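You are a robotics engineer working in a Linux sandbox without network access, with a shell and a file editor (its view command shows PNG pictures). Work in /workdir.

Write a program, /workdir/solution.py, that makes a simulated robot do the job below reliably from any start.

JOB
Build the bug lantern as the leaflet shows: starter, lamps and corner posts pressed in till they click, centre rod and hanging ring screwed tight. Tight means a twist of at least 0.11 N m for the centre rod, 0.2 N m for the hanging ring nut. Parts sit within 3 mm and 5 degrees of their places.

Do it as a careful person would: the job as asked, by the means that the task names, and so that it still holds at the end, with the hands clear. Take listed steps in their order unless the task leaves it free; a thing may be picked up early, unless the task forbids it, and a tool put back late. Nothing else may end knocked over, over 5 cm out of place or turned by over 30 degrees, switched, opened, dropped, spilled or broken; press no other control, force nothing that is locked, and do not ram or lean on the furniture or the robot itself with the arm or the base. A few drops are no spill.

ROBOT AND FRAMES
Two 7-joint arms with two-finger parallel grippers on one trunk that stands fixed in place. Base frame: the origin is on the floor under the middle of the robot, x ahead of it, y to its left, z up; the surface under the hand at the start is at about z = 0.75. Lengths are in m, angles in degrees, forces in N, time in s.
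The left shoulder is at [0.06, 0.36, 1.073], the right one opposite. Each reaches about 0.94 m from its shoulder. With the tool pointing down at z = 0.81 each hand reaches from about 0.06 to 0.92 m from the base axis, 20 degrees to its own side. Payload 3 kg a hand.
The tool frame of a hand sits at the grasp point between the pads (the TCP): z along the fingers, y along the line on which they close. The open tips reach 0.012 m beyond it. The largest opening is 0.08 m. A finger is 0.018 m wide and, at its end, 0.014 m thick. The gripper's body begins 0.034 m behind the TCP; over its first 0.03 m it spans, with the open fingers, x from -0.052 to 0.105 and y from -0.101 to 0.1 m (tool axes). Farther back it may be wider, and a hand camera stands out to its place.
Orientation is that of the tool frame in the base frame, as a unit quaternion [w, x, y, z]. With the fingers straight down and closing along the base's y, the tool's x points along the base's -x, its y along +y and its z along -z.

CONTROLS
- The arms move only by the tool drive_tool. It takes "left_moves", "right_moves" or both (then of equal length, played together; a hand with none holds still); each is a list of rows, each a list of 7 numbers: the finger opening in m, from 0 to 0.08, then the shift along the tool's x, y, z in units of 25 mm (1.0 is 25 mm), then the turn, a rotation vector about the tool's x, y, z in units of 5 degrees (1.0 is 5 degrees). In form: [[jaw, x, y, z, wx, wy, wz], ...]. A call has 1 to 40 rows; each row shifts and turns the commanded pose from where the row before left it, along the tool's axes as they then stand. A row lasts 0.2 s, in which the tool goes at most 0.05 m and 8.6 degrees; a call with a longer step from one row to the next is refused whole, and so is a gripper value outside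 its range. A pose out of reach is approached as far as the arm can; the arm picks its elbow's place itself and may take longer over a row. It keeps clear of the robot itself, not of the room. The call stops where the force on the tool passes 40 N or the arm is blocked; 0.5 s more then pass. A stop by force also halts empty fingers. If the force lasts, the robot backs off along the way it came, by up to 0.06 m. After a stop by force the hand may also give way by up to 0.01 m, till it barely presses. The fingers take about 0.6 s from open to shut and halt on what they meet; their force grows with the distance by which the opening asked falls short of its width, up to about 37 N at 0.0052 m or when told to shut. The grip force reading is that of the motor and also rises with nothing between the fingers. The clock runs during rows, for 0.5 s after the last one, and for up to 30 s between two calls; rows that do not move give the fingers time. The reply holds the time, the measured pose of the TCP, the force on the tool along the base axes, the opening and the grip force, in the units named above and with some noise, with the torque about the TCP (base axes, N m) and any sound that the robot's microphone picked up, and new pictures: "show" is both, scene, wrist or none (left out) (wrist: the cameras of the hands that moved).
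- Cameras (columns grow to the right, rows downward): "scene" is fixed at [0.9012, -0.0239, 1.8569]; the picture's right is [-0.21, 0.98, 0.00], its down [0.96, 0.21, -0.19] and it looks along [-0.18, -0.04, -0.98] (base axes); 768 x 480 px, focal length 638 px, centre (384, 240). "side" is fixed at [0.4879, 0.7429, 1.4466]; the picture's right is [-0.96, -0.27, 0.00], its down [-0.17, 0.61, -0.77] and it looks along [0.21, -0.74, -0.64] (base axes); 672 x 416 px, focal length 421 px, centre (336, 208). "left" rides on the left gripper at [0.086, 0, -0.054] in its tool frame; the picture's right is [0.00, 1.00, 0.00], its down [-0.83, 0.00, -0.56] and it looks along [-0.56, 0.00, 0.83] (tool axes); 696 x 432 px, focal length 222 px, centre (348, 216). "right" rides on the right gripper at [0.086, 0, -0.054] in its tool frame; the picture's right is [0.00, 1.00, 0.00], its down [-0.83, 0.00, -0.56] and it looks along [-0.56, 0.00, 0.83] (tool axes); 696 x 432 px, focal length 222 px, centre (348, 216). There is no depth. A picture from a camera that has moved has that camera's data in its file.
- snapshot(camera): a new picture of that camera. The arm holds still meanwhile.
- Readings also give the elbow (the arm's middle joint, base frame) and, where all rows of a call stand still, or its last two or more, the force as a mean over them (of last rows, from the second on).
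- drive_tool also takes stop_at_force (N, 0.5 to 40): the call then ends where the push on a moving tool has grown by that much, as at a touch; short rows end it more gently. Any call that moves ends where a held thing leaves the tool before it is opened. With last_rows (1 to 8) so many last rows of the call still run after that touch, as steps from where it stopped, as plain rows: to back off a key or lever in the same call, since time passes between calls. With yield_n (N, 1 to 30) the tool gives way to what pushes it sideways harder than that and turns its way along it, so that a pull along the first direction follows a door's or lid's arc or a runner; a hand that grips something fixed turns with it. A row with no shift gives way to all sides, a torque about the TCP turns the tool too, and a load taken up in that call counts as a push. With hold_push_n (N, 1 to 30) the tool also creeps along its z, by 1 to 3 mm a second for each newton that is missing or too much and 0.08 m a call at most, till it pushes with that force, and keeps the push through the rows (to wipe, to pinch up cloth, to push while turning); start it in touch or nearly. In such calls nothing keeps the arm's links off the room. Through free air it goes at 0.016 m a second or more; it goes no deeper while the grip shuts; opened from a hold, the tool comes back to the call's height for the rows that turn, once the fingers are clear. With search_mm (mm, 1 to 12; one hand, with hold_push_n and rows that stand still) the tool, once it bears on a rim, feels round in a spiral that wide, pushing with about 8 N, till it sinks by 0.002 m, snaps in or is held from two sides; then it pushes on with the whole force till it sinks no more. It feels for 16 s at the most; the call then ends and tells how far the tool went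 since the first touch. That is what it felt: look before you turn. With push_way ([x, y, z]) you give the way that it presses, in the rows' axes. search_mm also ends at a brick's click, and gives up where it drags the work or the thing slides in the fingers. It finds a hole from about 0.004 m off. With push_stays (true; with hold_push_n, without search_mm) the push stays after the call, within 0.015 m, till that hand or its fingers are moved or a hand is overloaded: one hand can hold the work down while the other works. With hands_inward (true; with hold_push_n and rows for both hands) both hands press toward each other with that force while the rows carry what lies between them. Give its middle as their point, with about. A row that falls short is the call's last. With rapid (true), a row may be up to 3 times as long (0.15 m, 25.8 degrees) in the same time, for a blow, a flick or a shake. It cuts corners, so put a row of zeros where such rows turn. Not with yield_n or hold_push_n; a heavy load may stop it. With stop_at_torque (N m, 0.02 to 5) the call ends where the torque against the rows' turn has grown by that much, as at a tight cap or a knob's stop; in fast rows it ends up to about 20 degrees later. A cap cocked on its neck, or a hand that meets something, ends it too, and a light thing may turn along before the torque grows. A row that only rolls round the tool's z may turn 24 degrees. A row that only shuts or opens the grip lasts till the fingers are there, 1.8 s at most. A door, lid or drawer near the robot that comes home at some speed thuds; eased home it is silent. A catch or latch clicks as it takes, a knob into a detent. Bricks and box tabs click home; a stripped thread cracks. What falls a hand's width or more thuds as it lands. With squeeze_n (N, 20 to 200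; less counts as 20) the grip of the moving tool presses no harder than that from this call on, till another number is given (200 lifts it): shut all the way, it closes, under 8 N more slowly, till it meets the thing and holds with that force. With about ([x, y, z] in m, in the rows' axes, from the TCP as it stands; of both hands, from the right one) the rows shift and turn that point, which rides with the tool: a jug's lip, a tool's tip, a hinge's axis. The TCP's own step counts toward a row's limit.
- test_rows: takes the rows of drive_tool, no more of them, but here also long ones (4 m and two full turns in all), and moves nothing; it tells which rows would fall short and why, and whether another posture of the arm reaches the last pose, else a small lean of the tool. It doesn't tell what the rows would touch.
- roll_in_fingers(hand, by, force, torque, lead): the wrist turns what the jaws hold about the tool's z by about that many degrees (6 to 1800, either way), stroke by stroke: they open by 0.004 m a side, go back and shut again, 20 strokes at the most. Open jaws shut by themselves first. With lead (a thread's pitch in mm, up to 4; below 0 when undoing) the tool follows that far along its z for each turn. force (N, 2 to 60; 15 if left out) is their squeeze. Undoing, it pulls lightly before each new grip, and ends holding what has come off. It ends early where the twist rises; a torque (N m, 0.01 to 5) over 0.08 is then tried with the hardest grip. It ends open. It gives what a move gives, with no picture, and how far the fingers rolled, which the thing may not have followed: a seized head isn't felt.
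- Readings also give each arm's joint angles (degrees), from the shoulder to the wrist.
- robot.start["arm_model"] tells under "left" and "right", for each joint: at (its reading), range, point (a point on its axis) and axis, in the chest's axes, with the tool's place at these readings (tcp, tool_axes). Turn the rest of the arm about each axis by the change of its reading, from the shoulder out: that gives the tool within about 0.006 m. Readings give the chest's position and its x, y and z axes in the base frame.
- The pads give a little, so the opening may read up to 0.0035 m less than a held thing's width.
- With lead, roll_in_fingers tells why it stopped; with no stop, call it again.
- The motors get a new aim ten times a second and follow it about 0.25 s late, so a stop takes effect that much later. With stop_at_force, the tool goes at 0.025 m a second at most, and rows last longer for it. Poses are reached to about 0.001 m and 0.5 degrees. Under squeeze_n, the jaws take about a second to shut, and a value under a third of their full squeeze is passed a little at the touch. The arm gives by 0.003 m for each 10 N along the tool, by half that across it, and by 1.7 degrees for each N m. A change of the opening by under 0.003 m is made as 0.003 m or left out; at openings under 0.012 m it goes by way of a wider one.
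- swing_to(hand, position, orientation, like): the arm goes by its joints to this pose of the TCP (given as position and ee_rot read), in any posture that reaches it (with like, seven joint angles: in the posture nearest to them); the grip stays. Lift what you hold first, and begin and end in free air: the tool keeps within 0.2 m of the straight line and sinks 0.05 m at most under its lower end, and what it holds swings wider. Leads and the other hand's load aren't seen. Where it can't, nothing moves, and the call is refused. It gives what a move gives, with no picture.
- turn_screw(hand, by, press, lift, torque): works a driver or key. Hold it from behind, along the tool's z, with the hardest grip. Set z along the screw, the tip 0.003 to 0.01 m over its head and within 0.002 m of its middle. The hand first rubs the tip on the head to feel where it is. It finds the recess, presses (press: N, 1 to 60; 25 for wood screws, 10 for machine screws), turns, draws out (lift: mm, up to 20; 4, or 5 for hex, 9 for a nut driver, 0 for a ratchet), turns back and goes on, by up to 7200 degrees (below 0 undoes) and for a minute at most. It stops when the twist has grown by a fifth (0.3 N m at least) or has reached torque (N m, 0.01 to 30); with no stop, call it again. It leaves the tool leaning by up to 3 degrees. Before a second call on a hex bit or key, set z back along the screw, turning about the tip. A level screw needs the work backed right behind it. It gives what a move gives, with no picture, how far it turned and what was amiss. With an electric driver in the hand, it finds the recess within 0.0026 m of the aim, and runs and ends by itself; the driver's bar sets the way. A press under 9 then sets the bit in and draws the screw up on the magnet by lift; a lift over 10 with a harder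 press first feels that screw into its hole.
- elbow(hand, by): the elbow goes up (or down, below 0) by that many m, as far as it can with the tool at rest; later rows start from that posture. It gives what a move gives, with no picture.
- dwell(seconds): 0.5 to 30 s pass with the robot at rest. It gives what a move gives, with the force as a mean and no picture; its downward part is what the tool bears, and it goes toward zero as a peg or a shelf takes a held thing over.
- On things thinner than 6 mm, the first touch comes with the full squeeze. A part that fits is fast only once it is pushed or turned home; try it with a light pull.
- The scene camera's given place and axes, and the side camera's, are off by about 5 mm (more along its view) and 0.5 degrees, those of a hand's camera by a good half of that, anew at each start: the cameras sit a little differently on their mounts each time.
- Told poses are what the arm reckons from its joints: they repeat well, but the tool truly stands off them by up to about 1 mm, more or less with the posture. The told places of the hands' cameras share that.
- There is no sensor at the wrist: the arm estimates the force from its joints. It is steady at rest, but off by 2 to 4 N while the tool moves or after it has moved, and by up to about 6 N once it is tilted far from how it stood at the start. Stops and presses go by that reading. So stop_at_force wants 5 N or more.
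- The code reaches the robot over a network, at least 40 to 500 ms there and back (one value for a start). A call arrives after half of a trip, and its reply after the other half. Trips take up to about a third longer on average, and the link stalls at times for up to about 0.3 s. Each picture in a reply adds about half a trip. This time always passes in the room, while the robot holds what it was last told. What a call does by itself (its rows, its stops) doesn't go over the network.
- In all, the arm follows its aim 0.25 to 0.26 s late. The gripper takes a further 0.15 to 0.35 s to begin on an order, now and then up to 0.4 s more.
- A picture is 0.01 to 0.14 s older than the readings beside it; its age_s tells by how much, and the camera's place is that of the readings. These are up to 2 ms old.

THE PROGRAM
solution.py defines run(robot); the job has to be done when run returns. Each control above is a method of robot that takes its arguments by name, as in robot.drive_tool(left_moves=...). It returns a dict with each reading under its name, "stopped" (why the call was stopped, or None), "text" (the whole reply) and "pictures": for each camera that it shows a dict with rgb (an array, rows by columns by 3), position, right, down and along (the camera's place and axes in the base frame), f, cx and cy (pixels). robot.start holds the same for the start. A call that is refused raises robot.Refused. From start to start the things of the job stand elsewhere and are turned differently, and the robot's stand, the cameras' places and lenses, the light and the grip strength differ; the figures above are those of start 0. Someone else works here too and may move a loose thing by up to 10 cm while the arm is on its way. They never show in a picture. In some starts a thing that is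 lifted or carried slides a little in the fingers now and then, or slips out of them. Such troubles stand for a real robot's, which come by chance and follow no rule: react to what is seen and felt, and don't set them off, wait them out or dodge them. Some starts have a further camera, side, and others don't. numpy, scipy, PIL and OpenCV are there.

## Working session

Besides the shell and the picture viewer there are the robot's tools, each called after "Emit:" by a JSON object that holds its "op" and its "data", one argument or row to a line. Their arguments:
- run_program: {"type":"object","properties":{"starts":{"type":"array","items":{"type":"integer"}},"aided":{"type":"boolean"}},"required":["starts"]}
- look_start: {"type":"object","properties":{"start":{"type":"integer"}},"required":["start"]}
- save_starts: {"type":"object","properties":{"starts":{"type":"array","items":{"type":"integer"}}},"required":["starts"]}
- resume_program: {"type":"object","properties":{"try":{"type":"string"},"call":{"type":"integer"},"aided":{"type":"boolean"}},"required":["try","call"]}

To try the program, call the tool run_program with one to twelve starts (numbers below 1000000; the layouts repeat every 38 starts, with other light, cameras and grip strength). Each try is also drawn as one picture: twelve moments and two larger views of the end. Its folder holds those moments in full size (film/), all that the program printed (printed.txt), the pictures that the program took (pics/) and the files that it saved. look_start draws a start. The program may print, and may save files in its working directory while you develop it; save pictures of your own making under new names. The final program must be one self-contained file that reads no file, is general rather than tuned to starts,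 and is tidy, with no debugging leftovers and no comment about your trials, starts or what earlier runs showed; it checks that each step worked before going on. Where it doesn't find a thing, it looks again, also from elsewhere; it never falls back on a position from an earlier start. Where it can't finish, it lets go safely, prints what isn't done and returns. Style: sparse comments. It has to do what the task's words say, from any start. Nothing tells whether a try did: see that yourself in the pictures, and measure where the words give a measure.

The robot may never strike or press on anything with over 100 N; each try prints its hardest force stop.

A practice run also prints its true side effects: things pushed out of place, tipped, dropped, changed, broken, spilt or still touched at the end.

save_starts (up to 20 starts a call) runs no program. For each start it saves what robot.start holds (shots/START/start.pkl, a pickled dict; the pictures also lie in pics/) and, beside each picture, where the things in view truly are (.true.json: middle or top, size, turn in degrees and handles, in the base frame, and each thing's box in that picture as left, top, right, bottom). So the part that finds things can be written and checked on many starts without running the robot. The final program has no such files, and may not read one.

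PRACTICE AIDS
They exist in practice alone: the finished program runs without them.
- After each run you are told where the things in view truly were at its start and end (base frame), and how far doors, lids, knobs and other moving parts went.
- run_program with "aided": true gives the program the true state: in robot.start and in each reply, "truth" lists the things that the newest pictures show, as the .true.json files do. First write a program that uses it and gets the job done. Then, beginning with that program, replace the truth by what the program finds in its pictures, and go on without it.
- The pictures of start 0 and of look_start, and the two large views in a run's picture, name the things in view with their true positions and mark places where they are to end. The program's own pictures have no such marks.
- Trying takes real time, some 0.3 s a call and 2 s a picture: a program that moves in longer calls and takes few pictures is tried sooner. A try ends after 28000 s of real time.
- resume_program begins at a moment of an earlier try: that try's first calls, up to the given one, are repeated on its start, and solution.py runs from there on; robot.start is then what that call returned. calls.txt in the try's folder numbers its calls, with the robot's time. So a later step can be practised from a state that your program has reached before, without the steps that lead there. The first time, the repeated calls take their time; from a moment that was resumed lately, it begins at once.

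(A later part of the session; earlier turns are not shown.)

```bash
cd /workdir; sed -n 290,541p src/e_plan.py
```

```text
    @staticmethod
    def touches(part):
        """Ways to set the fingertips on the back of a lying part: close together at its foot, or apart along it."""
        pose, shape, grips = part.pose, part.kind.shape, []
        skin, sideways = apply(pose, shape.skin), unit(np.cross(pose[:3, 2], Z))
        for (z, gap), yaw in itertools.product(((12, 4), (61, 20), (78, 20)), range(0, 360, 30)):
            askew, point, way = abs(wrap(yaw, 180)), apply(pose, [0, 0, z]), apply(turn(Z, yaw), sideways)
            if abs(pose[2, 2]) < 0.3 and z < 2 * shape.middle[2] and (gap < 10 or askew < 45):
                top = skin[np.linalg.norm((skin - point)[:, :2], axis=1) < gap / 2 + 18, 2].max()
                for lean, short in itertools.product((10, 30, 45, 52), (0, 4, 8)):
                    tool = pointing([*(point - short * way)[:2], top + 3], way, -lean) @ shift(8.75, 0, -10)
                    cost = 55 + short + abs(lean - 45) / 5 + askew / 45
                    grips.append(Grip(inv(pose) @ tool, Spot(0, z, gap - 12, [yaw]), cost))
        return grips

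    def drags(self, hand, part):
        """Ways to drag a part that lies beyond any grip to where it can be gripped, or at least toward there."""
        start, points, skin = part.pose, skin_of(self.bodies(part)), apply(part.pose, part.kind.shape.skin[::8])
        tree = cKDTree(points[points[:, 2] > TABLE + self.floor(part, start) + 2, :2])
        berth, growth = (3, 0) if part.fallen else (8, 6)
        least = np.minimum(berth, tree.query(skin[:, :2])[0].min() + np.linspace(-1, growth, 8))
        right, left = self.tray.pose[1, 3] - 230, self.rack.pose[1, 3] + 230

        def hardship(T):
            ends = (apply(T @ start, np.outer([0.25, 1.75], part.kind.shape.middle)) - hand.arm.points[0])[:, :2]
            remote = np.maximum(np.linalg.norm(ends, axis=1), 750) - 100 * abs(unit(ends) @ (T @ start)[:2, 2])
            return remote.min() - np.minimum(tree.query(apply(T, skin)[:, :2])[0], 35).mean()

        touches, found, now = {}, [], hardship(UP)
        for touch in self.ranked(hand, self.touches(part), part):
            touches.setdefault((touch.spot.z, *touch.spot.spins), touch)
        for touch in list(touches.values())[:6]:
            tool = start @ touch.tool
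            moves = RNG.uniform([-70, -90, -70], [30, 90, 70], (150, 3)) * RNG.uniform(0.4, 1, (150, 3))
            if part.fallen:
                lengths = RNG.choice([-1, 1], 75) * np.geomspace(12, 120, 75)
                moves[::2] = moves[::2] * RNG.uniform(0, 0.6, (75, 1)) ** 3 + np.outer(lengths, [*start[:2, 2], 0])
            stages = np.array([dragged(tool, move) for move in moves])
            swept = skin @ stages[..., :2, :3].swapaxes(2, 3) + stages[..., None, :2, 3]
            clear = (tree.query(swept)[0].min(2) > least).all(1)
            clear &= abs(swept[:, -1, :, 1] - (left + right) / 2).max(1) < np.ptp([left, right, *skin[:, 1]]) / 2
            clear &= hand.arm.solve(stages[:, -1] @ tool, hand.arm.solve(tool[None])[0])[1] < 1
            moves, stages = moves[clear], stages[clear]
            tools = (stages[:, 1::3] @ above(tool, -3 - BEARING)).reshape(-1, 4, 4)
            costs = self.strain(hand, tools, np.full(len(tools), touch.opening), points)
            costs = touch.cost + costs.reshape(-1, 3).max(1) / 2 + np.linalg.norm(moves, axis=1) / 40
            found += [(replace(touch, cost=cost, drag=tuple(move)), T, now - hardship(T))
                      for move, T, cost in zip(moves, stages[:, -1], costs) if cost < np.inf]
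        ways, onward = [], self.prospects(hand, part, self.reaches(part, (18, -18))) if found else []
        onward = [g for g in onward if g.spare > 6]
        for way, T, gain in sorted(found, key=lambda f: f[0].cost - f[2] / 3)[:30]:
            part.put(T @ start)
            ways += [replace(way, cost=way.cost + g.cost / 4) for g in self.ranked(hand, onward, part)[:1]]
            ways += [replace(way, cost=way.cost + 100 - gain / 3)] if gain > 8 else []
        part.put(start)
        return ways

    def ranked(self, hand, grips, part, stroke=0.0, lift=0.0):
        """Those of the grips that the hand can take on the part, easiest first."""
        costs = self.strain(hand, np.reshape([g.at(above(part.pose, lift)) for g in grips], (-1, 4, 4)),
                            np.array([g.opening for g in grips]), skin_of(self.bodies()), stroke)
        others = skin_of(self.bodies(part))
        return sorted((replace(g, cost=g.cost + c) for g, c in zip(grips, costs)
                       if c < np.inf and room(others, g.at(part.pose), g.spot.width, 1) > 0), key=lambda g: g.cost)

    def picks(self, hand, part):
        grips = self.ranked(hand, self.reaches(part), part)
        return grips + self.scoops(hand, part) if part.fallen and part.kind.plate else grips

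    def vacancies(self, kind, holder):
        """The free seats or slots for a part of this kind, in the holder's frame."""
        seats = kind.seats if holder is self.base else SLOTS.get((holder.kind.name, kind.name), ())
        taken = [t.place for t in self.things if t.holder is holder and t.kind.name == kind.name]
        return [seat for seat in seats if all(np.linalg.norm((seat - T)[:2, 3]) > 12 for T in taken)]

    def placings(self, hand, part, grips, holder, seats=None):
        """For each grip, the easiest way to set the part into a free seat of the base or the rack, or None."""
        kind = part.kind
        seats = seats or [seat @ S for seat in self.vacancies(kind, holder) for S in kind.turns]
        ways = list(itertools.product(seats, (0, 4, 7) if kind.shape is GRID else (0,)))
        if not ways or not grips:
            return [None] * len(grips)
        gaps, points = np.repeat([g.release for g in grips], len(ways)), skin_of(self.bodies(part))
        poses = np.array([above(holder.pose @ seat, early) for seat, early in ways])
        tools, angles = np.array([g.tool for g in grips]), (0, FIRST_TURN) if kind.fastening == 'screw' else (0,)
        stages = [(poses @ turn(Z, -angle) @ tools[:, None]).reshape(-1, 4, 4) for angle in angles]
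        costs = np.max([self.strain(hand, T, gaps, points, lean=kind.lean) for T in stages], 0).reshape(len(grips), -1)
        far_first = [-0.01, 0.04 * hand.side * (kind.shape is LAMP), 0]
        costs += [3 + early / 7 + holder.pose[:3, :3] @ seat[:3, 3] @ far_first for seat, early in ways]
        if holder is self.base:
            costs[:, poses[:, 2, 2] < 0] += 45 if kind.plate else np.inf
        if kind.fastening == 'press':
            costs += np.maximum(0, angle_between(abs(tools[:, :3, 2]), Z) - 20)[:, None] / 2
            costs[np.linalg.norm(tools[:, :2, 3], axis=1) > 7] = np.inf
        return [Placing(holder, *ways[row.argmin()], row.min()) if row.min() < np.inf else None for row in costs]

    def seatable(self, hand, part):
        """The grips from an end with which the hand can seat the part, and what that costs, easiest first."""
        grips = end_grips(part.kind)
        costs = {g: g.cost + p.cost for g, p in zip(grips, self.placings(hand, part, grips, self.base)) if p}
        return dict(sorted(costs.items(), key=lambda item: item[1])[:40])

    def prospects(self, hand, part, grips):
        """The grips, costed by what follows: a seat, the other hand, a slot, standing the part up or turning it."""
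        def cost(grip, seat, slot):
            if seat and seat.cost < 45:
                return seat.cost
            partner = next(partners(part.kind, grip, seatable), None)
            ways = [seat and seat.cost, partner and 12 + seatable[partner], slot and 20 + slot.cost]
            if not part.kind.plate and standing(part.kind, grip, 2) is not None:
                ways.append(25)
            turning = 50 + angle_between(grip.at(part.pose)[:3, 2], -Z) / 5 + 50 * part.kind.plate
            return min(filter(None, ways), default=turning)

        astray = part.holder is None or part.pose[2, 2] < 0
        seatable = self.seatable(self.other(hand), part) if astray else {}
        seats = self.placings(hand, part, grips, self.base)
        slots = self.placings(hand, part, grips, self.rack) if astray else [None] * len(grips)
        return [replace(g, cost=g.cost + cost(g, seat, slot))
                for g, seat, slot in zip(grips, seats, slots) if seat or astray]

    def meeting(self, giver):
        """The other hand's grip and the part's pose in which to hand the held part over; None if there are none."""
        taker, part, held = self.other(giver), giver.part, giver.grip.tool
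        seatable, ways = self.seatable(taker, part), []
        for grip in partners(part.kind, giver.grip, seatable):
            y, z = unit(giver.side * (grip.tool - held)[:3, 2]), -unit((grip.tool + held)[:3, 2])
            between = frame((grip.tool + held)[:3, 3] / 2, np.cross(y, z), y, z)
            venues = [shift(x, self.middle, TABLE + 330) @ turn(Z, yaw) for x in (580, 680) for yaw in (0, 25, -25)]
            ways += [(replace(grip, cost=seatable[grip]), venue @ inv(between)) for venue in venues]
        if not ways:
            return None
        poses, tools = np.array([T for _, T in ways]), np.array([g.tool for g, _ in ways])
        points = skin_of(self.bodies(part))
        costs = [g.cost for g, _ in ways] + sum(
            self.strain(hand, poses @ T @ shift(0, 0, -back), np.full(len(ways), 80), points) / 2
            for hand, T in ((giver, held), (taker, tools)) for back in (0, 90))
        return ways[costs.argmin()] if costs.min() < np.inf else None

    def choose_pick(self, parts):
        """The part, hand and grip that lead to a seat most easily, fallen parts first; None if there are none."""
        pairs = list(itertools.product(parts, self.hands))
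        ways = [(part, hand, g) for part, hand in pairs for g in self.prospects(hand, part, self.picks(hand, part))]
        if all(g.cost > 50 for _, _, g in ways):
            slides = self.shoves if parts[0].kind.plate else self.drags
            ways += [(part, hand, g) for part, hand in pairs if part.holder is None for g in slides(hand, part)]
        return min(ways, key=lambda way: way[2].cost - 25 * (way[0].fallen and not way[2].drag), default=None)

    def ground(self, point, margin=0.0):
        """How high the floor of a tray lies above the table there."""
        trays = [t.pose for t in (self.rack, self.tray) if t.known]
        return 4.0 * any((abs(apply(inv(T), point)[:2]) - margin < [124, 164]).all() for T in trays)

    def grounded(self, thing, pose, within=5.0, tilt=8.0):
        """The pose set down flat on the table or in the tray beneath it, if it is nearly so."""
        shape = thing.kind.shape
        middle = apply(pose, shape.middle)
        ups = [(pose @ S)[:3, :3] @ rest[2, :3] for rest in thing.kind.rests for S in thing.kind.turns]
        up = max(ups, key=lambda way: way[2])
        if angle_between(up, Z) < tilt:
            pose = spun(pose, middle, unit(np.cross(up, Z)), angle_between(up, Z))
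        drop = apply(pose, shape.skin)[:, 2].min() - TABLE - self.ground(middle) * (thing in self.parts)
        return above(pose, -drop * (drop < within))

    def free_places(self, hand, rest, points):
        """Poses like the given one, in any yaw, in which the hand can lay its part clear of all else, with costs."""
        part, shape, tree = hand.part, hand.part.kind.shape, cKDTree(points[points[:, 2] > TABLE + 6, :2])
        (x, right, _), left = self.tray.pose[:3, 3], self.rack.pose[1, 3]
        xs, ys = x + np.arange(shape.radius - 100, 200, 12), np.arange(right - 144, left + 145, 12)
        sites = np.array(list(itertools.product(xs, ys, [TABLE])))
        far = np.maximum(np.linalg.norm((sites - hand.arm.points[0])[:, :2], axis=1) - 700, 0)
        for yaw in range(0, 360, 20):
            lying, poses = turn(Z, yaw) @ shift(-apply(rest, shape.middle)) @ rest, []
            free = tree.query(sites[:, None, :2] + apply(lying, shape.skin[::len(shape.skin) // 40])[:, :2])[0].min(1)
            merit = np.minimum(free, 45) - far / 5 + 6 * RNG.random(len(sites))
            merit[(free <= 9) | (far >= 150)] = -np.inf
            while len(poses) < 10 and merit.max() > -np.inf:
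                site = sites[merit.argmax()]
                merit[np.linalg.norm(sites - site, axis=1) < 45] = -np.inf
                T = self.grounded(part, shift(site) @ lying, 100)
                fingers, body = headroom(T @ hand.grip.tool, hand.grip.release)
                poses.append(above(T, max(0, self.floor(part, T) + 2 - fingers, 8 - body)))
            tools = np.reshape(poses, (-1, 4, 4)) @ hand.grip.tool
            costs = self.strain(hand, tools, np.full(len(poses), hand.grip.release), points)
            yield from [(T, cost) for T, cost in zip(poses, costs) if cost < np.inf][:3]

    def laying(self, hand):
        """The pose in which to set the held part down so that it is easiest to go on from there."""
        part, points = hand.part, skin_of(self.bodies(hand.part))
        held, best = part.place, (np.inf, None)
        for rest in () if part.kind.plate else (hand.source, standing(part.kind, hand.grip, 7)):
            onward = {}
            for pose, cost in [] if rest is None else list(self.free_places(hand, rest, points)):
                part.put(self.grounded(part, pose, 100, 30))
                onward = onward or {h: self.prospects(h, part, self.reaches(part, ())) for h in self.hands}
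                after = [g.cost for h in self.hands for g in self.ranked(h, onward[h], part)]
                best = min(best, (cost / 2 + min(after, default=100) + RNG.random(), pose), key=lambda way: way[0])
        part.place, part.holder = held, hand
        return best[1]

    def wrench(self, part, spot, leans, span):
        """The hand and grip for turning a started part through the span."""
        grips = [Grip(shift(0, 0, spot.z) @ spin @ turn(Y, lean) @ turn(X, 180), spot, 0.0)
                 for spin in spot.spins for lean in leans]
        ends, ways = part.pose @ turn(Z, -span) @ np.array([g.tool for g in grips]), []
        for hand in self.hands:
            costs = self.strain(hand, ends, np.full(len(ends), grips[0].opening), skin_of(self.bodies(part)))
            costs += apart(hand.pose, part.pose)[0] / 200
            costed = [replace(g, cost=c) for g, c in zip(grips, costs)]
            ways += [(hand, g) for g in self.ranked(hand, costed, part, span)]
        if all(g.cost == np.inf for _, g in ways):
            self.failed.clear()
            raise Setback(f'there is no way to turn the {part.kind.name}')
        return min(ways, key=lambda way: way[1].cost)

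    def arm_room(self, hand, poses, joints, stance=None):
        """How far the hand and its arm stay from the other one, as that stands or in the given pose and posture."""
        other = self.other(hand)
        pose, angles = stance or (other.pose, other.joints)
        load = [(other.part.kind.shape, other.part.pose)] if other.part else []
        points = skin_of([(BODY, pose)] + finger_bodies(pose, other.gap) + load)[::4]
        mine, theirs = hand.arm.knuckles(joints).reshape(-1, 3), other.arm.knuckles(angles[None])[0]
        hand_to_arm = min(room(theirs.astype(np.float32), T, 80, 100 + LINK) for T in poses) - LINK
        arm_to_arm = np.linalg.norm(mine[:, None] - theirs, axis=2).min() - 2 * LINK
        if hand.part:
            carried = skin_of([(hand.part.kind.shape, T @ hand.part.place) for T in poses])[::5]
            hand_to_arm = min(hand_to_arm, room(carried, pose, 80, 100))
        return min(hand_to_arm, arm_to_arm, cKDTree(points).query(mine)[0].min() - LINK,
                   *[room(points, T, 80, 100) for T in poses])

    def route(self, hand, goal, berth=35.0):
        """Poses that lead up, across and down to the goal, clear of everything; None if there are none."""
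        points = skin_of(self.bodies(*[h.part for h in self.hands if h.part]))
        tree = cKDTree(points)
        load = apply(hand.part.place, hand.part.kind.shape.skin[::3]) if hand.part else np.zeros((1, 3))
        for level in max(hand.pose[2, 3], goal[2, 3]) + np.arange(0, 260, 25):
            a, b = (above(T, level - T[2, 3]) for T in (hand.pose, goal))
            first, last = hand.arm.solve(a[None], hand.joints), hand.arm.solve(b[None])
            steps = np.linspace(0, 1, 60)[:, None]
            joints = first[0] + steps * (last[0] - first[0])
            poses = hand.arm.forward(joints)[0]
            ends = untwist(inv(poses[0]) @ a) * (first[1] < 2), untwist(inv(poses[-1]) @ b) * (last[1] < 2)
            poses = np.array([P @ twist(ends[0] + s * (ends[1] - ends[0])) for P, s in zip(poses, steps)])
            length = np.r_[0, np.cumsum([max(np.divide(apart(*pair), (44, 8))) for pair in zip(poses, poses[1:])])]
            keep = np.searchsorted(length, np.linspace(0, length[-1], int(1.25 * length[-1]) + 2) - 1e-9)
            poses, joints = poses[keep], joints[keep]
            if (tree.query(np.vstack([apply(T, load) for T in poses]), distance_upper_bound=30)[0].min() > 22
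                    and tree.query(hand.arm.knuckles(joints), distance_upper_bound=LINK + 30)[0].min() > LINK + 15
                    and all(room(points, T, 80, 20) >= 20 for T in poses)):
                joints = np.vstack([joints, hand.arm.solve(goal[None], joints[-1])[0]])
                return [*poses, goal] if self.arm_room(hand, [*poses[1:], goal], joints[1:]) > berth else None
        return None
```

```bash
cd /workdir; cat src/b_shapes.py
```

```text
# ---------------------------------------------------------------- the hand and the kit

def finger_shape():
    def slab(x, *section):
        return np.array([(s * x, y, z) for y, z in section for s in (-1, 1)])

    body = [slab(8.75, (9.55, 10), (14.5, 10), (14.6, -5.5), (9.55, -5.5)),
            slab(9.4, (8.1, -5.5), (15.3, -5.5), (26.2, -21.8), (17.1, -21.8)),
            slab(9.4, (12.5, -24), (26.2, -21.8), (26.2, -34), (11, -34))]
    return paint(PAD, [slab(8.75, (0, 10), (9.55, 10), (9.55, -5.2), (0, -5.2))]) + paint(WHITE, body)


def finger_pair(gap):
    """Both fingers, with only those edges that stand out clearly in the hand's own camera."""
    shape = Shape([((s + [0, gap / 2, 0]) * [1, side, 1], c) for s, c in finger_shape() for side in (1, -1)], 1.0)
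    y, z, lengthwise = abs(shape.edges[:, 0, 1]) - gap / 2, shape.edges[:, 0, 2], abs(shape.edges[:, 1, 1]) < 0.9
    shape.edges = shape.edges[(y > 2.5) & ((z > -19) | ((y > 20) & (z > -30) & lengthwise))]
    return shape


FINGERS = [Shape([(s * [1, side, 1], c) for s, c in finger_shape()], 3.0) for side in (1, -1)]
HAND_BOXES = [(-20, 20, -103, 103, -48, -34), (-26, 26, -104, 104, -104, -48), (-53, -26, -17, 17, -82, -44),
              (74, 114, -15, 15, -84, -46), (26, 56, -8, 8, -100, -76), (56, 80, -8, 8, -90, -66),
              (-45, 45, -45, 45, -260, -94), (-75, -20, -80, -20, -150, -104)]
FINGER_BOXES = [(-9, 9, 0, 14.6, -5.5, 11), (-9.5, 9.5, 8, 20.5, -14, -5.5), (-9.5, 9.5, 11, 26.2, -34, -14)]
LINK = 62.0
PALM = Shape(paint(WHITE, [box(-15, 15, -100, 100, -60, -34)]), 20.0)
BODY = Shape(paint(WHITE, [box(*b) for b in HAND_BOXES]), 6.0)


def finger_bodies(tool, gap):
    return [(FINGERS[0], tool @ shift(0, gap / 2, 0)), (FINGERS[1], tool @ shift(0, -gap / 2, 0))]


FLOOR = 30.0
QUARTERS = [turn(Z, a) for a in (0, 90, 180, 270)]
HALVES = QUARTERS[::2]
ROUND = [turn(Z, a) for a in range(0, 360, 30)]


def base_solids():
    slab = [rounded(78.5, 78.5, 1, 0), rounded(81.5, 81.5, 4, 3), rounded(81.5, 81.5, 4, 28.5),
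            rounded(80, 80, 2.5, FLOOR)]
    solids = paint(GREEN, [np.vstack(slab)])
    for T in QUARTERS:
        solids += paint(GREEN, socket(13.3, 13.3, 3, FLOOR, 44), T @ shift(66, 66, 0))
        solids += paint(GREEN, [box(62.2, 70, -52.7, 52.7, FLOOR, 43.7)], T)
    for T in HALVES:
        solids += paint(BLACK, socket(48.5, 5, 3, FLOOR, 42), T @ shift(0, 28.5, 0))
        solids += paint(CREAM, socket(12.5, 19.5, 3.1, FLOOR, 43), T @ shift(34, 0, 0))
    return solids + paint(CREAM, sleeve(13.4, 2.8, FLOOR, 41), shift(0, -48, 0)) + paint(STEEL, [drum(3.1, FLOOR, 41)])


def tray_solids():
    rim = walls(rounded(125.5, 165.5, 13, 0), rounded(125.5, 165.5, 13, 11.5), rounded(123.5, 163.5, 11, 11.5),
                rounded(123.5, 163.5, 11, 0))
    return paint(GREY, [np.vstack([rounded(123.5, 163.5, 11, 0), rounded(123.5, 163.5, 11, 4)])] + rim)


def plate_solids(colour, w, h, bars, bar):
    rails = [box(-w, w, -1.5, 1.5, 0, 13.5), box(-w, w, -1.5, 1.5, h - 13.5, h)]
    rails += [box(x, x + 8, -1.5, 1.5, 13.5, h - 13.5) for x in (-w, w - 8)]
    places = np.linspace(8 - w, w - 8, bars + 2)[1:-1]
    return paint(colour, rails + [box(x - bar, x + bar, -1.2, 1.2, 13.5, h - 13.5) for x in places])


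def lamp_solids():
    tube = np.vstack([disc(6.25, 24, 12), disc(6.25, 99, 12), disc(4.7, 103, 12), disc(2, 105, 12)])
    return paint(CREAM, [box(-8.8, 8.8, -16, 16, 0, 24)]) + paint(VIOLET, [tube + [0, 7.2, 0], tube - [0, 7.2, 0]])


def post_solids():
    ribs = [apply(T, box(2.6, 10, 2.6, 10, 0, 120)) for T in QUARTERS]
    return paint(BLACK, [box(-5.1, 5.1, -5.1, 5.1, 0, 120)] + ribs)


def ring_solids():
    hoop = walls(*[disc(13.6 + 2.2 * np.cos(a), 2.2 * np.sin(a), 14) for a in np.arange(10) * np.pi / 5])
    return paint(BRASS, [drum(12, 0, 16.5)]) + paint(BRASS, hoop, shift(0, 0, 31) @ turn(Y, 90))


def roof_solids():
    boss = walls(disc(13.8, 17), disc(13.8, 36), disc(3.6, 36), disc(3.6, 17))
    return paint(GREEN, [np.vstack([oblong(84, 84, 0), oblong(84, 84, 8.3), oblong(12, 12, 22)])] + boss)


ROD_SLOT = shift(95, -45, 4)
SLOTS = {('rack', 'wire grid'): [shift(-42, y, 4) for y in (-126, -76)],
         ('rack', 'corner post'): [shift(85, y, 4) for y in (-120, -40, 40, 120)],
         ('rack', 'guard panel'): [shift(-42, y, 4) for y in (-22, 28, 78, 128)],
         ('tray', 'centre rod'): [ROD_SLOT]}


def rack_solids():
    sizes = {'wire grid': (48, 4.6), 'corner post': (13.2, 13.2), 'guard panel': (63, 4.6)}
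    return tray_solids() + [s for name, size in sizes.items() for T in SLOTS['rack', name]
                            for s in paint(GREY, socket(*size, 2.6, 0, 16), T)]


def holder_solids():
    lamps = [s for x in (30, 90) for s in paint(GREY, socket(12, 19.5, 3, 4, 12), shift(x, -110, 0))]
    return tray_solids() + lamps + paint(GREY, sleeve(11, 3, 0, 21), ROD_SLOT)


BASE = Shape(base_solids())
RACK = Shape(rack_solids(), 4.0)
TRAY = Shape(holder_solids(), 3.0)
LEAFLET = Shape(paint(CREAM, [box(0, 2, -210, 210, 0, 297)], turn(Y, 29)), 4.0)
ROD = Shape(paint(STEEL, [drum(7, 0, 89), drum(9.2, 89, 114.5), drum(2.5, 114.5, 160)]))
STARTER = Shape(paint(CREAM, [drum(10.4, 0, 20.3), drum(10.4, 27.3, 34)]) + paint(RED, [drum(10.4, 20.3, 27.3)]), 1.0)
LAMP = Shape(lamp_solids(), 1.5)
GRID = Shape(plate_solids(STEEL, 45, 100, 0, 0), 1.5)
POST = Shape(post_solids())
PANEL = Shape(plate_solids(GREEN, 60, 104, 8, 1.5))
ROOF = Shape(roof_solids())
RING = Shape(ring_solids(), 1.0)


def resting(shape, *turns):
    """The poses in which the shape rests on the origin after each of these turns."""
    poses = [T @ shift(-shape.middle) for T in turns]
    return [shift(0, 0, -apply(T, shape.skin)[:, 2].min()) @ T for T in poses]


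def perches(shape, lying, dips):
    """Poses in which a shape that lies like this may be propped on other things."""
    return [above(T, height) for dip, T in zip(dips, resting(shape, *[turn(Y, dip) @ lying for dip in dips]))
            for height in (0, 16)[:1 + (abs(dip) < 15)]]


def either_end_up(turns, height):
    return turns + [T @ shift(0, 0, height) @ turn(X, 180) for T in turns]


@dataclass(eq=False)
class Spot:
    """A place to grip a part: its x and z, the width there and the ways the jaws may lie round the part's axis.
    It is amid if the part runs on evenly to both sides."""
    x: float
    z: float
    width: float
    spins: list
    cost: float = 0.0
    amid: bool = False


@dataclass(eq=False)
class Kind:
    """What is known of a kind of thing beforehand."""
    name: str
    shape: Shape
    turns: list  # that leave it looking the same
    rests: list  # in which it may be found on the table
    spots: list = ()
    seats: list = ()  # in the base's frame
    depth: float = 0.0  # how far it goes in
    fastening: str = 'loose'
    lean: float = 40.0  # of the hand that fits it, at most
    rights: float = 0.0  # the tilt from which it drops back on its foot
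    tight: float = 0.0  # N m
    rocks: float = 0.1  # how far it may be tilted from a rest
    quality: float = 0.6  # the share of its edges that a clear picture shows
    swivel: float = 180.0  # how far it may be turned on the table
    perches: list = ()  # further rests after a fall
    more_spots: list = ()  # further spots after a fall
    propped: bool = False

    @property
    def plate(self):
        return self.shape in (GRID, PANEL)

    @property
    def long(self):
        """Whether there is room for both hands on it."""
        return self.plate or self.shape in (ROD, POST)

    def fallen(self):
        rests, spots = [*self.rests, *self.perches], [*self.spots, *self.more_spots]
        return replace(self, rests=rests, spots=spots, rocks=4, propped=True)


UP, FLAT, ON_EDGE = np.eye(4), turn(Y, 90), turn(X, 90)
CROSSWISE, LENGTHWISE = QUARTERS[1::2], [turn(X, 90), turn(X, -90)]
RING_LYING = [turn(Y, 90 + dip) @ turn(Z, roll)
              for roll, dip in ((0, 0), (0, 14), (20, 9), (-20, 9), (38, 0), (-38, 0), (90, -5))]
KINDS = {k.name: k for k in [
    Kind('base', BASE, [UP], [UP], [Spot(x, 46.5, 67, HALVES) for x in (28, -28)]),
    Kind('rack', RACK, [UP], [UP], swivel=30),
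    Kind('tray', TRAY, [UP], [UP], swivel=30),
    Kind('leaflet', LEAFLET, [UP], [UP], swivel=30),
    Kind('centre rod', ROD, ROUND, resting(ROD, UP, turn(Y, 88.6)),
         [Spot(0, 134, 5, ROUND), Spot(0, 102, 18.4, ROUND, 2), Spot(0, 70, 14, ROUND, 1, True)],
         [shift(0, 0, 36)], 5, 'screw', 64, tight=0.11, perches=perches(ROD, FLAT, (0, -8, 8, -18, 18, -30, -45, -62)),
         more_spots=[Spot(0, z, 14, ROUND, 1, z > 10) for z in (8, 23, 38, 54)] + [Spot(0, 150, 5, ROUND, 1)]),
    Kind('starter', STARTER, ROUND, resting(STARTER, UP, FLAT),
         [Spot(0, 27, 20.8, ROUND), Spot(0, 31, 20.8, ROUND, 0.7), Spot(0, 17, 34, LENGTHWISE, 4)],
         [shift(0, -48, FLOOR)], 11, 'press', 40, 16, perches=perches(STARTER, FLAT, (0, -25, 25))),
    Kind('lamp', LAMP, HALVES, resting(LAMP, UP, turn(Y, 92), turn(X, 91.6)),
         [Spot(0, 12, 32, HALVES), Spot(0, 12, 17.6, CROSSWISE, 0.3)]
         + [Spot(0, z, 27, HALVES, 0, 50 < z < 80) for z in (42, 61, 76, 91)]
         + [Spot(0, z, 12.5, CROSSWISE, 0.3, z == 61) for z in (61, 88)],
         [T @ shift(34, 0, FLOOR) for T in HALVES], 13, 'press',
         perches=[T for lying in (FLAT, FLAT @ turn(Z, 90)) for T in perches(LAMP, lying, (0, -10, 10, -25, 25))]),
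    Kind('wire grid', GRID, either_end_up(HALVES, 100), resting(GRID, UP, ON_EDGE),
         [Spot(x, z, 3, HALVES, abs(x) / 40 + (z - 96) / 6)
          for x in (0, 8, -8, 16, -16, 24, -24, 34, -34, 42, -42) for z in (96, 101)] + [Spot(0, 106, 3, HALVES, 30)],
         [T @ shift(0, 29, FLOOR) for T in HALVES], 12, lean=55),
    Kind('corner post', POST, either_end_up(QUARTERS, 120), resting(POST, UP, FLAT),
         [Spot(0, z, 20, QUARTERS) for z in (104, 16)] + [Spot(0, 60, 20, QUARTERS, 1, True)],
         [T @ shift(66, 66, FLOOR) for T in QUARTERS], 15, 'press',
         perches=perches(POST, FLAT, (0, 7, 17, 30, 48, 68)),
         more_spots=[Spot(0, z, 20, QUARTERS, 1, 10 < z < 110) for z in (6, 24, 36, 48, 72, 84, 96, 114)]),
    Kind('guard panel', PANEL, either_end_up(HALVES, 104), resting(PANEL, UP, ON_EDGE),
         [Spot(x, 100, 3, HALVES, abs(x) / 40) for x in (0, 18, -18, 28, -28, 37, -37)] + [Spot(0, 110, 3, HALVES, 30)],
         [T @ shift(0, 66, 44) for T in QUARTERS], 106, lean=55),
    Kind('roof', ROOF, QUARTERS, [UP], [Spot(0, 36, 27.6, ROUND)], [shift(0, 0, 144)], 46, quality=0.75,
         perches=perches(ROOF, UP, (3, 8, 18))),
    Kind('hanging ring', RING, HALVES, resting(RING, UP, *RING_LYING),
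         [Spot(0, 45, 4.4, CROSSWISE), Spot(0, 11, 24, ROUND), Spot(0, 23.4, 46.8, LENGTHWISE, 4)],
         [shift(0, 0, 186) @ T for T in ROUND[:6]], 4, 'screw', 25, 23, tight=0.2, rocks=4),
]}
```

```bash
cd /workdir; sed -n 215,460p src/c_vision.py; cat tmp/t121.py; cat tmp/t54.py; cat tmp/ev.sh; cat tmp/t60.py
```

```text
    """How well the pictures' colours agree with the shape where it should show."""
    points = apply(T, shape.skin[RNG.integers(len(shape.skin), size=300)] * 0.9 + 0.1 * shape.middle)
    tints, odds = [], []
    for view in views:
        pixels = view.project(points)
        pixels = pixels[view.shows(pixels)]
        _, colour, _, owner = view.meets(pixels, [(shape, T)] + others)
        column, row = np.rint(pixels[owner == 0]).astype(int).T
        tints += list(TINT_OF[colour[owner == 0]])
        odds += list(view.tints[TINT_OF[colour[owner == 0]], row, column] / 100)
    tints, odds = np.array(tints), np.array(odds)
    return np.average(odds, weights=np.bincount(tints)[tints] ** -0.5) if len(odds) > 15 else 0.0


def contrast(shape, A, B, views, others):
    """From -1 to 1: how much better the colours suit pose A than pose B, where the two would differ."""
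    points, gains = np.vstack([apply(T, shape.skin[::2] * 0.96 + 0.04 * shape.middle) for T in (A, B)]), [np.zeros(20)]
    for view in views:
        pixels = view.project(points)
        pixels = pixels[view.shows(pixels)]
        a, b = (TINT_OF[view.meets(pixels, [(shape, T)] + others)[1]] for T in (A, B))
        column, row = np.rint(pixels).astype(int).T
        gains.append((view.tints[a, row, column] / 100 - view.tints[b, row, column] / 100)[a != b])
    return np.concatenate(gains).mean()


def marks(shape, T):
    """Points in the shape with their tints, and points round it, as rows of x, y, z, tint and weight."""
    low, high = apply(T, shape.skin).min(0), apply(T, shape.skin).max(0)
    aims = apply(T, shape.skin[RNG.integers(len(shape.skin), size=900)] * 0.93 + 0.07 * shape.middle)
    eye = (low + high) / 2 + [-170, 0, 300]
    rays = unit(aims - eye)
    depth, colour, _, owner = cast(eye, rays, [(shape, T)])
    points = (eye + rays * depth[:, None])[owner == 0]
    tints = np.where(colour == STEEL, GLINT, TINT_OF[colour])[owner == 0]
    share = np.bincount(tints)[tints] ** -0.8 * np.where(tints == TINT_OF[GREY], 0.25, 1)
    pick = RNG.choice(len(points), 48, p=share / share.sum())
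    rows = np.column_stack([points[pick, :2], 5 * np.rint(points[pick, 2] / 5), tints[pick], np.full(48, 1 / 48)])
    flat = apply(T, shape.skin)[:, :2]
    rim = cv2.convexHull(flat.astype(np.float32))[:, 0].astype(float)
    rim = np.vstack([rim, rim[:1]])
    length = np.r_[0, np.cumsum(np.linalg.norm(np.diff(rim, axis=0), axis=1))]
    rim = np.column_stack([np.interp(np.linspace(0, length[-1], 24, endpoint=False), length, c) for c in rim.T])
    rim += 9 * unit(np.roll(rim, -1, 0) - np.roll(rim, 1, 0))[:, ::-1] * [1, -1]
    main = np.bincount(tints[pick]).argmax()
    return np.vstack([rows, np.column_stack([rim, np.full((24, 3), [10, main, -0.9 / 24])])])


def seeds(kind, views, region, others):
    """The poses on the table within the region (x0, x1, y0, y1) whose colours suit the kind best."""
    cell, pad = 2.5, int(kind.shape.radius / 2.5) + 8
    xs, ys = (np.arange(a - pad * cell, b + pad * cell, cell) for a, b in (region[:2], region[2:]))
    size = len(xs) - 2 * pad, len(ys) - 2 * pad
    marked = [marks(kind.shape, rest) for rest in kind.rests]
    wanted, reliefs = np.unique(np.vstack(marked)[:, 2:4], axis=0), [view.relief(others) for view in views]
    layers = [[*view.tints, view.glints(others) if GLINT in wanted[:, 1] else None] for view in views]
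    charts, found = {}, []
    for z in np.unique(wanted[:, 0]):
        tints = wanted[wanted[:, 0] == z, 1].astype(int)
        level, odds, weight = np.stack(np.broadcast_arrays(xs[:, None], ys, TABLE + 2 + z), -1), 0.02, 0.15
        for view, relief, layer in zip(views, reliefs, layers):
            pixels = view.project(level)
            seen = view.shows(pixels) * (sample(relief, pixels) < 12 + 0.6 * z)
            odds, weight = odds + seen / 100 * [sample(layer[tint], pixels) for tint in tints], weight + seen
        for tint, chart in zip(tints, odds):
            charts[z, tint] = cv2.GaussianBlur(np.float32(chart / weight), (0, 0), 0.8)
    for rest, rows in zip(kind.rests, marked):
        for yaw in np.arange(-kind.swivel, kind.swivel, 90 / int(kind.shape.radius / 10 + 3)):
            score = np.zeros(size, np.float32)
            cells = np.rint(apply(turn(Z, yaw), rows[:, :3])[:, :2] / cell).astype(int) + pad
            for (i, j), (_, _, z, tint, share) in zip(cells, rows):
                score += share * charts[z, tint][i:i + size[0], j:j + size[1]]
            tops = np.argwhere(score == cv2.dilate(score, np.ones((9, 9))))
            tops = tops[np.argsort(-score[tuple(tops.T)])[:4]]
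            found += [(score[i, j], shift(xs[i + pad], ys[j + pad], TABLE + 2) @ turn(Z, yaw) @ rest) for i, j in tops]
    found.sort(key=lambda f: -f[0])
    return [T for score, T in found if score > 0.5 * found[0][0]]


def plate_seeds(kind, views, region, others):
    """The poses of a fallen plate, resting on whatever is there, whose rim and bars suit the pictures best."""
    (w, _, h), steps = kind.shape.high.max(0) - kind.shape.middle, np.linspace(-0.85, 0.85, 5)
    border = list(itertools.product((1, -1), steps))
    lines = np.array([row for side, t in border for row in ((w * side, 0, h * t, *Z), (w * t, 0, h * side, *X))]
                     + [((w - 13) * t, 0, (h - 20) * u, *Z) for t in np.linspace(-1, 1, 4) for u in (-1, 0, 1)])
    rails = np.array([p for side, t in border for p in (((w - 4) * side, 0, 0.7 * h * t), (w * t, 0, (h - 7) * side))])
    face = np.array(list(itertools.product(np.linspace(-w, w, 7), [0], np.linspace(-h, h, 9))))
    solid, ground = skin_of(others), np.full((400, 400), TABLE, np.float32)
    cells = np.clip(np.rint(solid[:, 1::-1] / 4 + [200, 0]), 0, 399).astype(int)
    np.maximum.at(ground, tuple(cells.T), np.minimum(solid[:, 2], TABLE + 45))
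    tint, n = TINT_OF[kind.shape.colours[0]], len(lines)
    charts = [np.float32(np.dstack([v.grain(others), v.relief(others), v.tints[tint] / 100])) for v in views]

    def placed(guesses):
        R = Rotation.from_euler('ZXY', guesses[:, 2:], degrees=True).as_matrix()
        p = face @ R.transpose(0, 2, 1)
        heights = sample(ground, (p[..., :2] + guesses[:, None, :2]) / 4 + [0, 200], cv2.INTER_NEAREST) - p[..., 2]
        return np.c_[guesses[:, :2], heights.max(1) + 1.5], R

    def score(guesses):
        middles, R = placed(guesses)
        points = np.vstack([lines[:, :3], rails]) @ R.transpose(0, 2, 1) + middles[:, None]
        ways = lines[:, 3:] @ R.transpose(0, 2, 1)
        total, count = 0, points.shape[1]
        for view, chart in zip(views, charts):
            pixels = view.project(points)
            normals = (view.project(points[:, :n] + ways) - pixels[:, :n]) @ [1j, -1]
            found = sample(chart, pixels)
            grain = found[:, :n, :2] @ [1, 1j]
            along = (grain * (normals.conj() / abs(normals)) ** 2).real
            merit = np.hstack([np.minimum(1, 3 * along * abs(along) / (abs(grain) + 1e-3)), found[:, n:, 3] - 0.8])
            facing = np.minimum(1, 3 * abs((unit(middles - view.camera[:3, 3]) * R[..., 1]).sum(1)))
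            weight = view.shows(pixels) * (found[..., 2] < points[..., 2] - TABLE + 8) * facing[:, None]
            total, count = total + (merit * weight).sum(1), count + weight.sum(1)
        return total / count

    pool = []
    for _ in range(min(24, int(np.ptp(region[:2]) * np.ptp(region[2:]) / 9000))):
        guesses = RNG.uniform([region[0], region[2], -180, 0, 0], [region[1], region[3], 180, 100, 0], (8000, 5))
        guesses[:, 4] = RNG.choice([0, 0, 90], 8000) + RNG.normal(size=8000) * guesses[:, 3] / 4
        guesses = guesses[np.argsort(-score(guesses))[:50]]
        for spread in np.geomspace(9, 2, 7):
            tries = guesses[:, None] + spread * RNG.normal(size=(50, 24, 5)) * np.linspace(0, 1, 24)[:, None] ** 0.7
            scores = score(tries.reshape(-1, 5)).reshape(50, 24)
            guesses = tries[np.arange(50), scores.argmax(1)]
        pool += zip(scores.max(1), *placed(guesses))
    return [frame(middle, *R.T) @ shift(-kind.shape.middle) for _, middle, R in sorted(pool, key=lambda p: -p[0])]


def alike(kind, A, B, distance, angle):
    if np.linalg.norm(apply(A, kind.shape.middle) - apply(B, kind.shape.middle)) > distance:
        return False
    return max(np.trace((A @ S)[:3, :3].T @ B[:3, :3]) for S in kind.turns) > 1 + 2 * np.cos(np.radians(angle))


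def clearest(views, kind, T, others, count=3):
    """The views that show most of the thing. Seen edge-on, a fallen plate would pass for any line."""
    shape = kind.shape
    points = apply(T, shape.skin[RNG.integers(len(shape.skin), size=60)] * 0.9 + 0.1 * shape.middle)

    def facing(view):
        return abs(unit(points.mean(0) - view.camera[:3, 3]) @ T[:3, 1])

    def merit(view):
        pixels = view.project(points)
        depth, _, _, owner = view.meets(pixels, [(shape, T)] + others)
        return ((owner == 0) * view.shows(pixels) / depth).sum()

    if kind.plate and kind.propped:
        views = [v for k, v in enumerate(sorted(views, key=facing, reverse=True)) if k < 2 or facing(v) > 0.3]
    return views if len(views) <= count else sorted(views, key=merit)[-count:]


def settle(kind, T, views, others, side, height=0.3, tilt=0.1):
    """Fits a resting thing that may be so far off sideways, in height and in tilt. Returns its pose and credit."""
    shape = kind.shape
    about, views = shift(apply(T, shape.middle)), clearest(views, kind, T, others)
    T, quality, _ = fit(shape, T, views, others, [side, side, height, tilt, tilt, 60 * side / shape.radius], about)
    return T, quality / kind.quality * min(1.0, 0.25 + colour_match(shape, T, views, others))


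def track(kind, T, views, others, sides=(1.5, 4, 9)):
    """Fits a resting thing near its pose, casting wider until it shows clearly."""
    best, tilt = (T, 0.0), kind.rocks if T[2, 2] < 0.999 else 0.1
    for side in sides:
        found = settle(kind, T, views, others, side, 0.3 + tilt * kind.shape.radius / 200, tilt)
        if side > 2:
            found = settle(kind, found[0], views, others, 1.2, 0.3, tilt / 2)
        best = found if found[1] > best[1] + 0.04 else best
        if best[1] > SURE:
            break
    return best


def oddness(kind, T, solid):
    """How much speaks against a pose: sinking into the table or other things, or a steep plate without a prop."""
    shape, local = kind.shape, apply(inv(T), solid)
    lowest = apply(T, shape.skin)[:, 2].min()
    sunk = max(0, TABLE - 3 - lowest) / 20 * kind.propped
    if not kind.plate:
        return sunk + shape.holds(local, 2.5) / 60
    local, half = local - shape.middle, shape.high.max(0) - shape.middle
    over = (abs(local - 8 * np.sign(T[2, 1]) * Y) < half - [6, -4, 18]).all(1)
    props = (abs(local) < half + 4).all(1) & (solid[:, 2] > lowest + 13)
    return sunk + over.sum() / 60 + 0.25 * (abs(T[2, 1]) < 0.85 and not props.any())


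def search(kind, views, region, others, taken=(), hints=()):
    """The likeliest pose of a thing of this kind in the region, away from the poses already taken."""
    shape, solid, tried, best = kind.shape, skin_of(others), [], (None, 0.0)
    spacing = 8 + np.ptp(shape.skin[:, :2], axis=0).min() / 2
    sigmas = [(3 + shape.radius / 35, 1.5, 60 / shape.radius), (1.8, 1, 60 / shape.radius)]

    def better(T):
        for sigma in [(5, 6, 6), (3, 3, 3), (1.5, 1.5, 1.5)] if kind.propped else sigmas:
            T, credit = settle(kind, T, views, others, *sigma)
        if kind.propped and credit > best[1]:
            worst = min(settle(kind, T, [view], others, 0.5)[1] for view in clearest(views, kind, T, others))
            credit = 0.6 * credit + 0.4 * worst
        credit *= 1 - min(0.5, oddness(kind, T, solid))
        return (T, credit) if credit > best[1] and not any(alike(kind, T, S, spacing, 180) for S in taken) else best

    for T in [*hints, *(plate_seeds if kind.plate else seeds)(kind, views, region, others)]:
        nearby = [S for S in tried if alike(kind, T, S, shape.radius, 180)]
        if (len(nearby) > 5 + 10 * kind.propped or any(alike(kind, T, S, spacing, 180) for S in taken)
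                or any(alike(kind, T, S, 8 + shape.radius / 20, 20 - 10 * kind.propped) for S in nearby)):
            continue
        tried.append(T)
        best = better(T)
        enough = 4 if best[1] > SURE + 0.15 else 8 if best[1] > GOOD + 0.15 * kind.propped else 20 + 10 * kind.propped
        if len(tried) - len(hints) >= enough:
            break
    for k in range(12 * kind.propped):
        if best[0] is not None and (k < 3 or best[1] < SURE + 0.1):
            jolt = twist(RNG.normal(size=6) * [4, 4, 6, 7, 7, 7])
            jolt = jolt @ (turn(Y, k % 2 * 90) if kind.plate else turn(Z, k % 2 * RNG.uniform(0, 180)))
            best = better(best[0] @ shift(shape.middle) @ jolt @ shift(-shape.middle))
    return best


def calibrate(views, base=None):
    """Finds how a hand's camera sits on its mount, from the fingers and, if it is known, the base in its pictures."""
    source, terms = views[0].source, []

    def term(view, T, information, about, doubt):
        spread = np.linalg.inv(information + 1e-3 * np.eye(6)) + np.diag(np.square(doubt))
        return view.tool, inv(view.camera) @ about, inv(T) @ about, np.linalg.cholesky(np.linalg.inv(spread)).T

    def misses(d):
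        mount, moved = MOUNT @ twist(d[:6]), twist(np.r_[d[6:9], 0, 0, d[9]])
        rows = [W @ untwist(inv(tool @ mount @ seen) @ (base @ moved if on_base else tool) @ local)
                for on_base, (tool, seen, local, W) in terms]
        return np.concatenate(rows + [d[:6] / [3, 3, 3, 0.3, 0.3, 0.3], d[6:] / [9, 9, 0.7, 9]])

    for view in views:
        pair, T = finger_pair(view.gap), view.tool
        for sigma in ([3, 3, 3, 0.1, 0.1, 0.1], [1, 1, 1, 0.2, 0.2, 0.2]):
            T, quality, information = fit(pair, T, [view], [], sigma, view.tool, blocked=False)
        if quality > 0.6:
            terms.append((False, term(view, T, information, T, [0.9, 0.3, 1.0, 0.08, 0.5, 0.08])))
        if base is not None:
            about = base @ shift(0, 0, 35)
            T, quality, information = fit(BASE, base, [view], [], [2, 2, 1, 0.25, 0.25, 0.7], about)
            if quality > 0.35:
                terms.append((True, term(view, T, information, T @ shift(0, 0, 35), [0.5, 0.5, 0.5, 0.1, 0.1, 0.1])))
    source.mount = MOUNT @ twist(least_squares(misses, np.zeros(10), loss='soft_l1').x[:6])
exec(open('t54.py').read().split("if __name__")[0])
import re
def truth0(n):
    d={}
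    for f in glob.glob(f'/workdir/shots/{n%38}/pics/*.true.json'):
        import json
        j=json.load(open(f))
    return j
if __name__=='__main__':
  name=sys.argv[1]
  for run in sys.argv[2:]:
    R=Run(run); i=6
    R,i,J=job_at(run,R.rec[6]['t'])
    V=[R.view(k) for k in range(6)]
    p=J.all(name)[0]
    true=p.pose
    if '1023' in run and name=='starter': true=at(620,-355,754)
    for q in J.all('starter')+J.all('hanging ring'):
        if q is p or name=='starter': q.place=None
    out=[]
    for _ in range(4):
        S=seeds(p.kind,V,AREA,J.bodies(p))
        d=[np.linalg.norm(apply(T,p.kind.shape.middle)-apply(true,p.kind.shape.middle)) for T in S]
        k=[k for k,T in enumerate(S) if d[k]<9 and abs(T[:3,2]@true[:3,2])>0.9]
        pose,cr=search(p.kind,V,AREA,J.bodies(p))
        out.append('%s/%d:%.2f'%(k[0] if k else '-',len(S),cr))
    print(run,true[:3,3],'true credit %.2f'%track(p.kind,true,V,J.bodies(p))[1],out,flush=True)
exec(open('rv.py').read())
np.set_printoptions(precision=0)
def job_at(run,t):
    R=Run(run); i=max(k for k,r in enumerate(R.rec) if r['t']<=t)
    n=int(run.split('start')[1])%38
    d=pickle.load(open(f'/workdir/shots/{n}/start.pkl','rb'))
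    J=Job(type('R',(),{'start':d,'Refused':Exception}))
    for th,(name,T,h) in zip(J.things,R.state(i)):
        th.place,th.holder=T,None
    for th,(name,T,h) in zip(J.things,R.state(i)):
        if h in('base','rack','tray'): th.put(T,getattr(J,h))
    return R,i,J
if __name__=='__main__':
  for run,t in (('011_start40',559),('011_start66',481)):
    R,i,J=job_at(run,t); h=J.hands[1]
    print(run,h.arm.points[0],J.tray.pose[:3,3],yaw_of(J.tray.pose))
    for p in J.all('lamp')+J.all('hanging ring')+J.all('starter'):
        print(p.kind.name,p.holder and p.holder.kind.name,p.pose[:3,3],100*p.pose[:3,2],100*p.pose[:3,0],'in tray',apply(inv(J.tray.pose),apply(p.pose,p.kind.shape.middle)), [ (t['centre'],t['yaw'],t['tilt']) for k in range(8) for t in [R.truth(k,p.kind.name,apply(p.pose,p.kind.shape.middle))] if t][:1])
    p=[p for p in J.all('lamp') if p.holder is None][0]
    m=apply(p.pose,[0,0,61])-h.arm.points[0]
    print('r',np.linalg.norm(m[:2]),'off',angle_between(unit(m[:2]),p.pose[:2,2]))
    G=J.touches(p);tools=np.array([g.at(p.pose) for g in G]);q,miss=h.arm.solve(tools)
    pts=skin_of(J.bodies())
    for g,T,ms in zip(G,tools,miss):
        if ms<8: print(T[:3,3],100*T[:3,2],'miss %.1f'%ms,np.round(headroom(T,g.opening),1),'room %.1f'%room(pts,T,g.opening))
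    G=J.reaches(p);tools=np.array([g.at(p.pose) for g in G]);q,miss=h.arm.solve(tools)
    for k in np.argsort(miss)[:8]:
        g,T=G[k],tools[k];print('grip',g.spot.z,g.skew,T[:3,3],100*T[:3,2],'miss %.1f'%miss[k],np.round(headroom(T,g.opening),1),'room %.1f'%room(pts,T,g.opening))
#!/bin/bash
# ev.sh RUNDIR t0 t1 [width]
awk -v a=$2 -v b=$3 '$2>=a && $2<=b' /workdir/runs/$1/log.txt | grep 'PICK\|LAY\|HAND OVER\|SETBACK\|LET FALL\|DONE\|BACK\|GAVE\|DRAGGED\|seek\|JUMP\|bad grip\|felt' | cut -c7-12,17- | sed 's/  */ /g; s/drag None //; s/skew 0 //; s/\[ /[/g; s/-0\. /0 /g; s/\. / /g; s/\.\]/]/g' | cut -c1-${4:-170}
exec(open('/workdir/tmp/rv.py').read())
ims=[];RS={}
for a in sys.argv[1:]:
    if 'start' in a: R=RS.get(a) or RS.setdefault(a,Run(a)); name=a; continue
    if a[0]=='t': i=min(range(len(R)),key=lambda k:abs(R.rec[k]['t']-float(a[1:])))
    else: i=int(a)%len(R)
    v=R.view(i); im=raw(v)[:330,60:636].copy(); cv2.putText(im,'%s %d t=%.0f'%(name[4:],i,v.rec['t']),(5,20),0,0.6,(0,255,255),2); ims.append(im)
sheet(ims)
```

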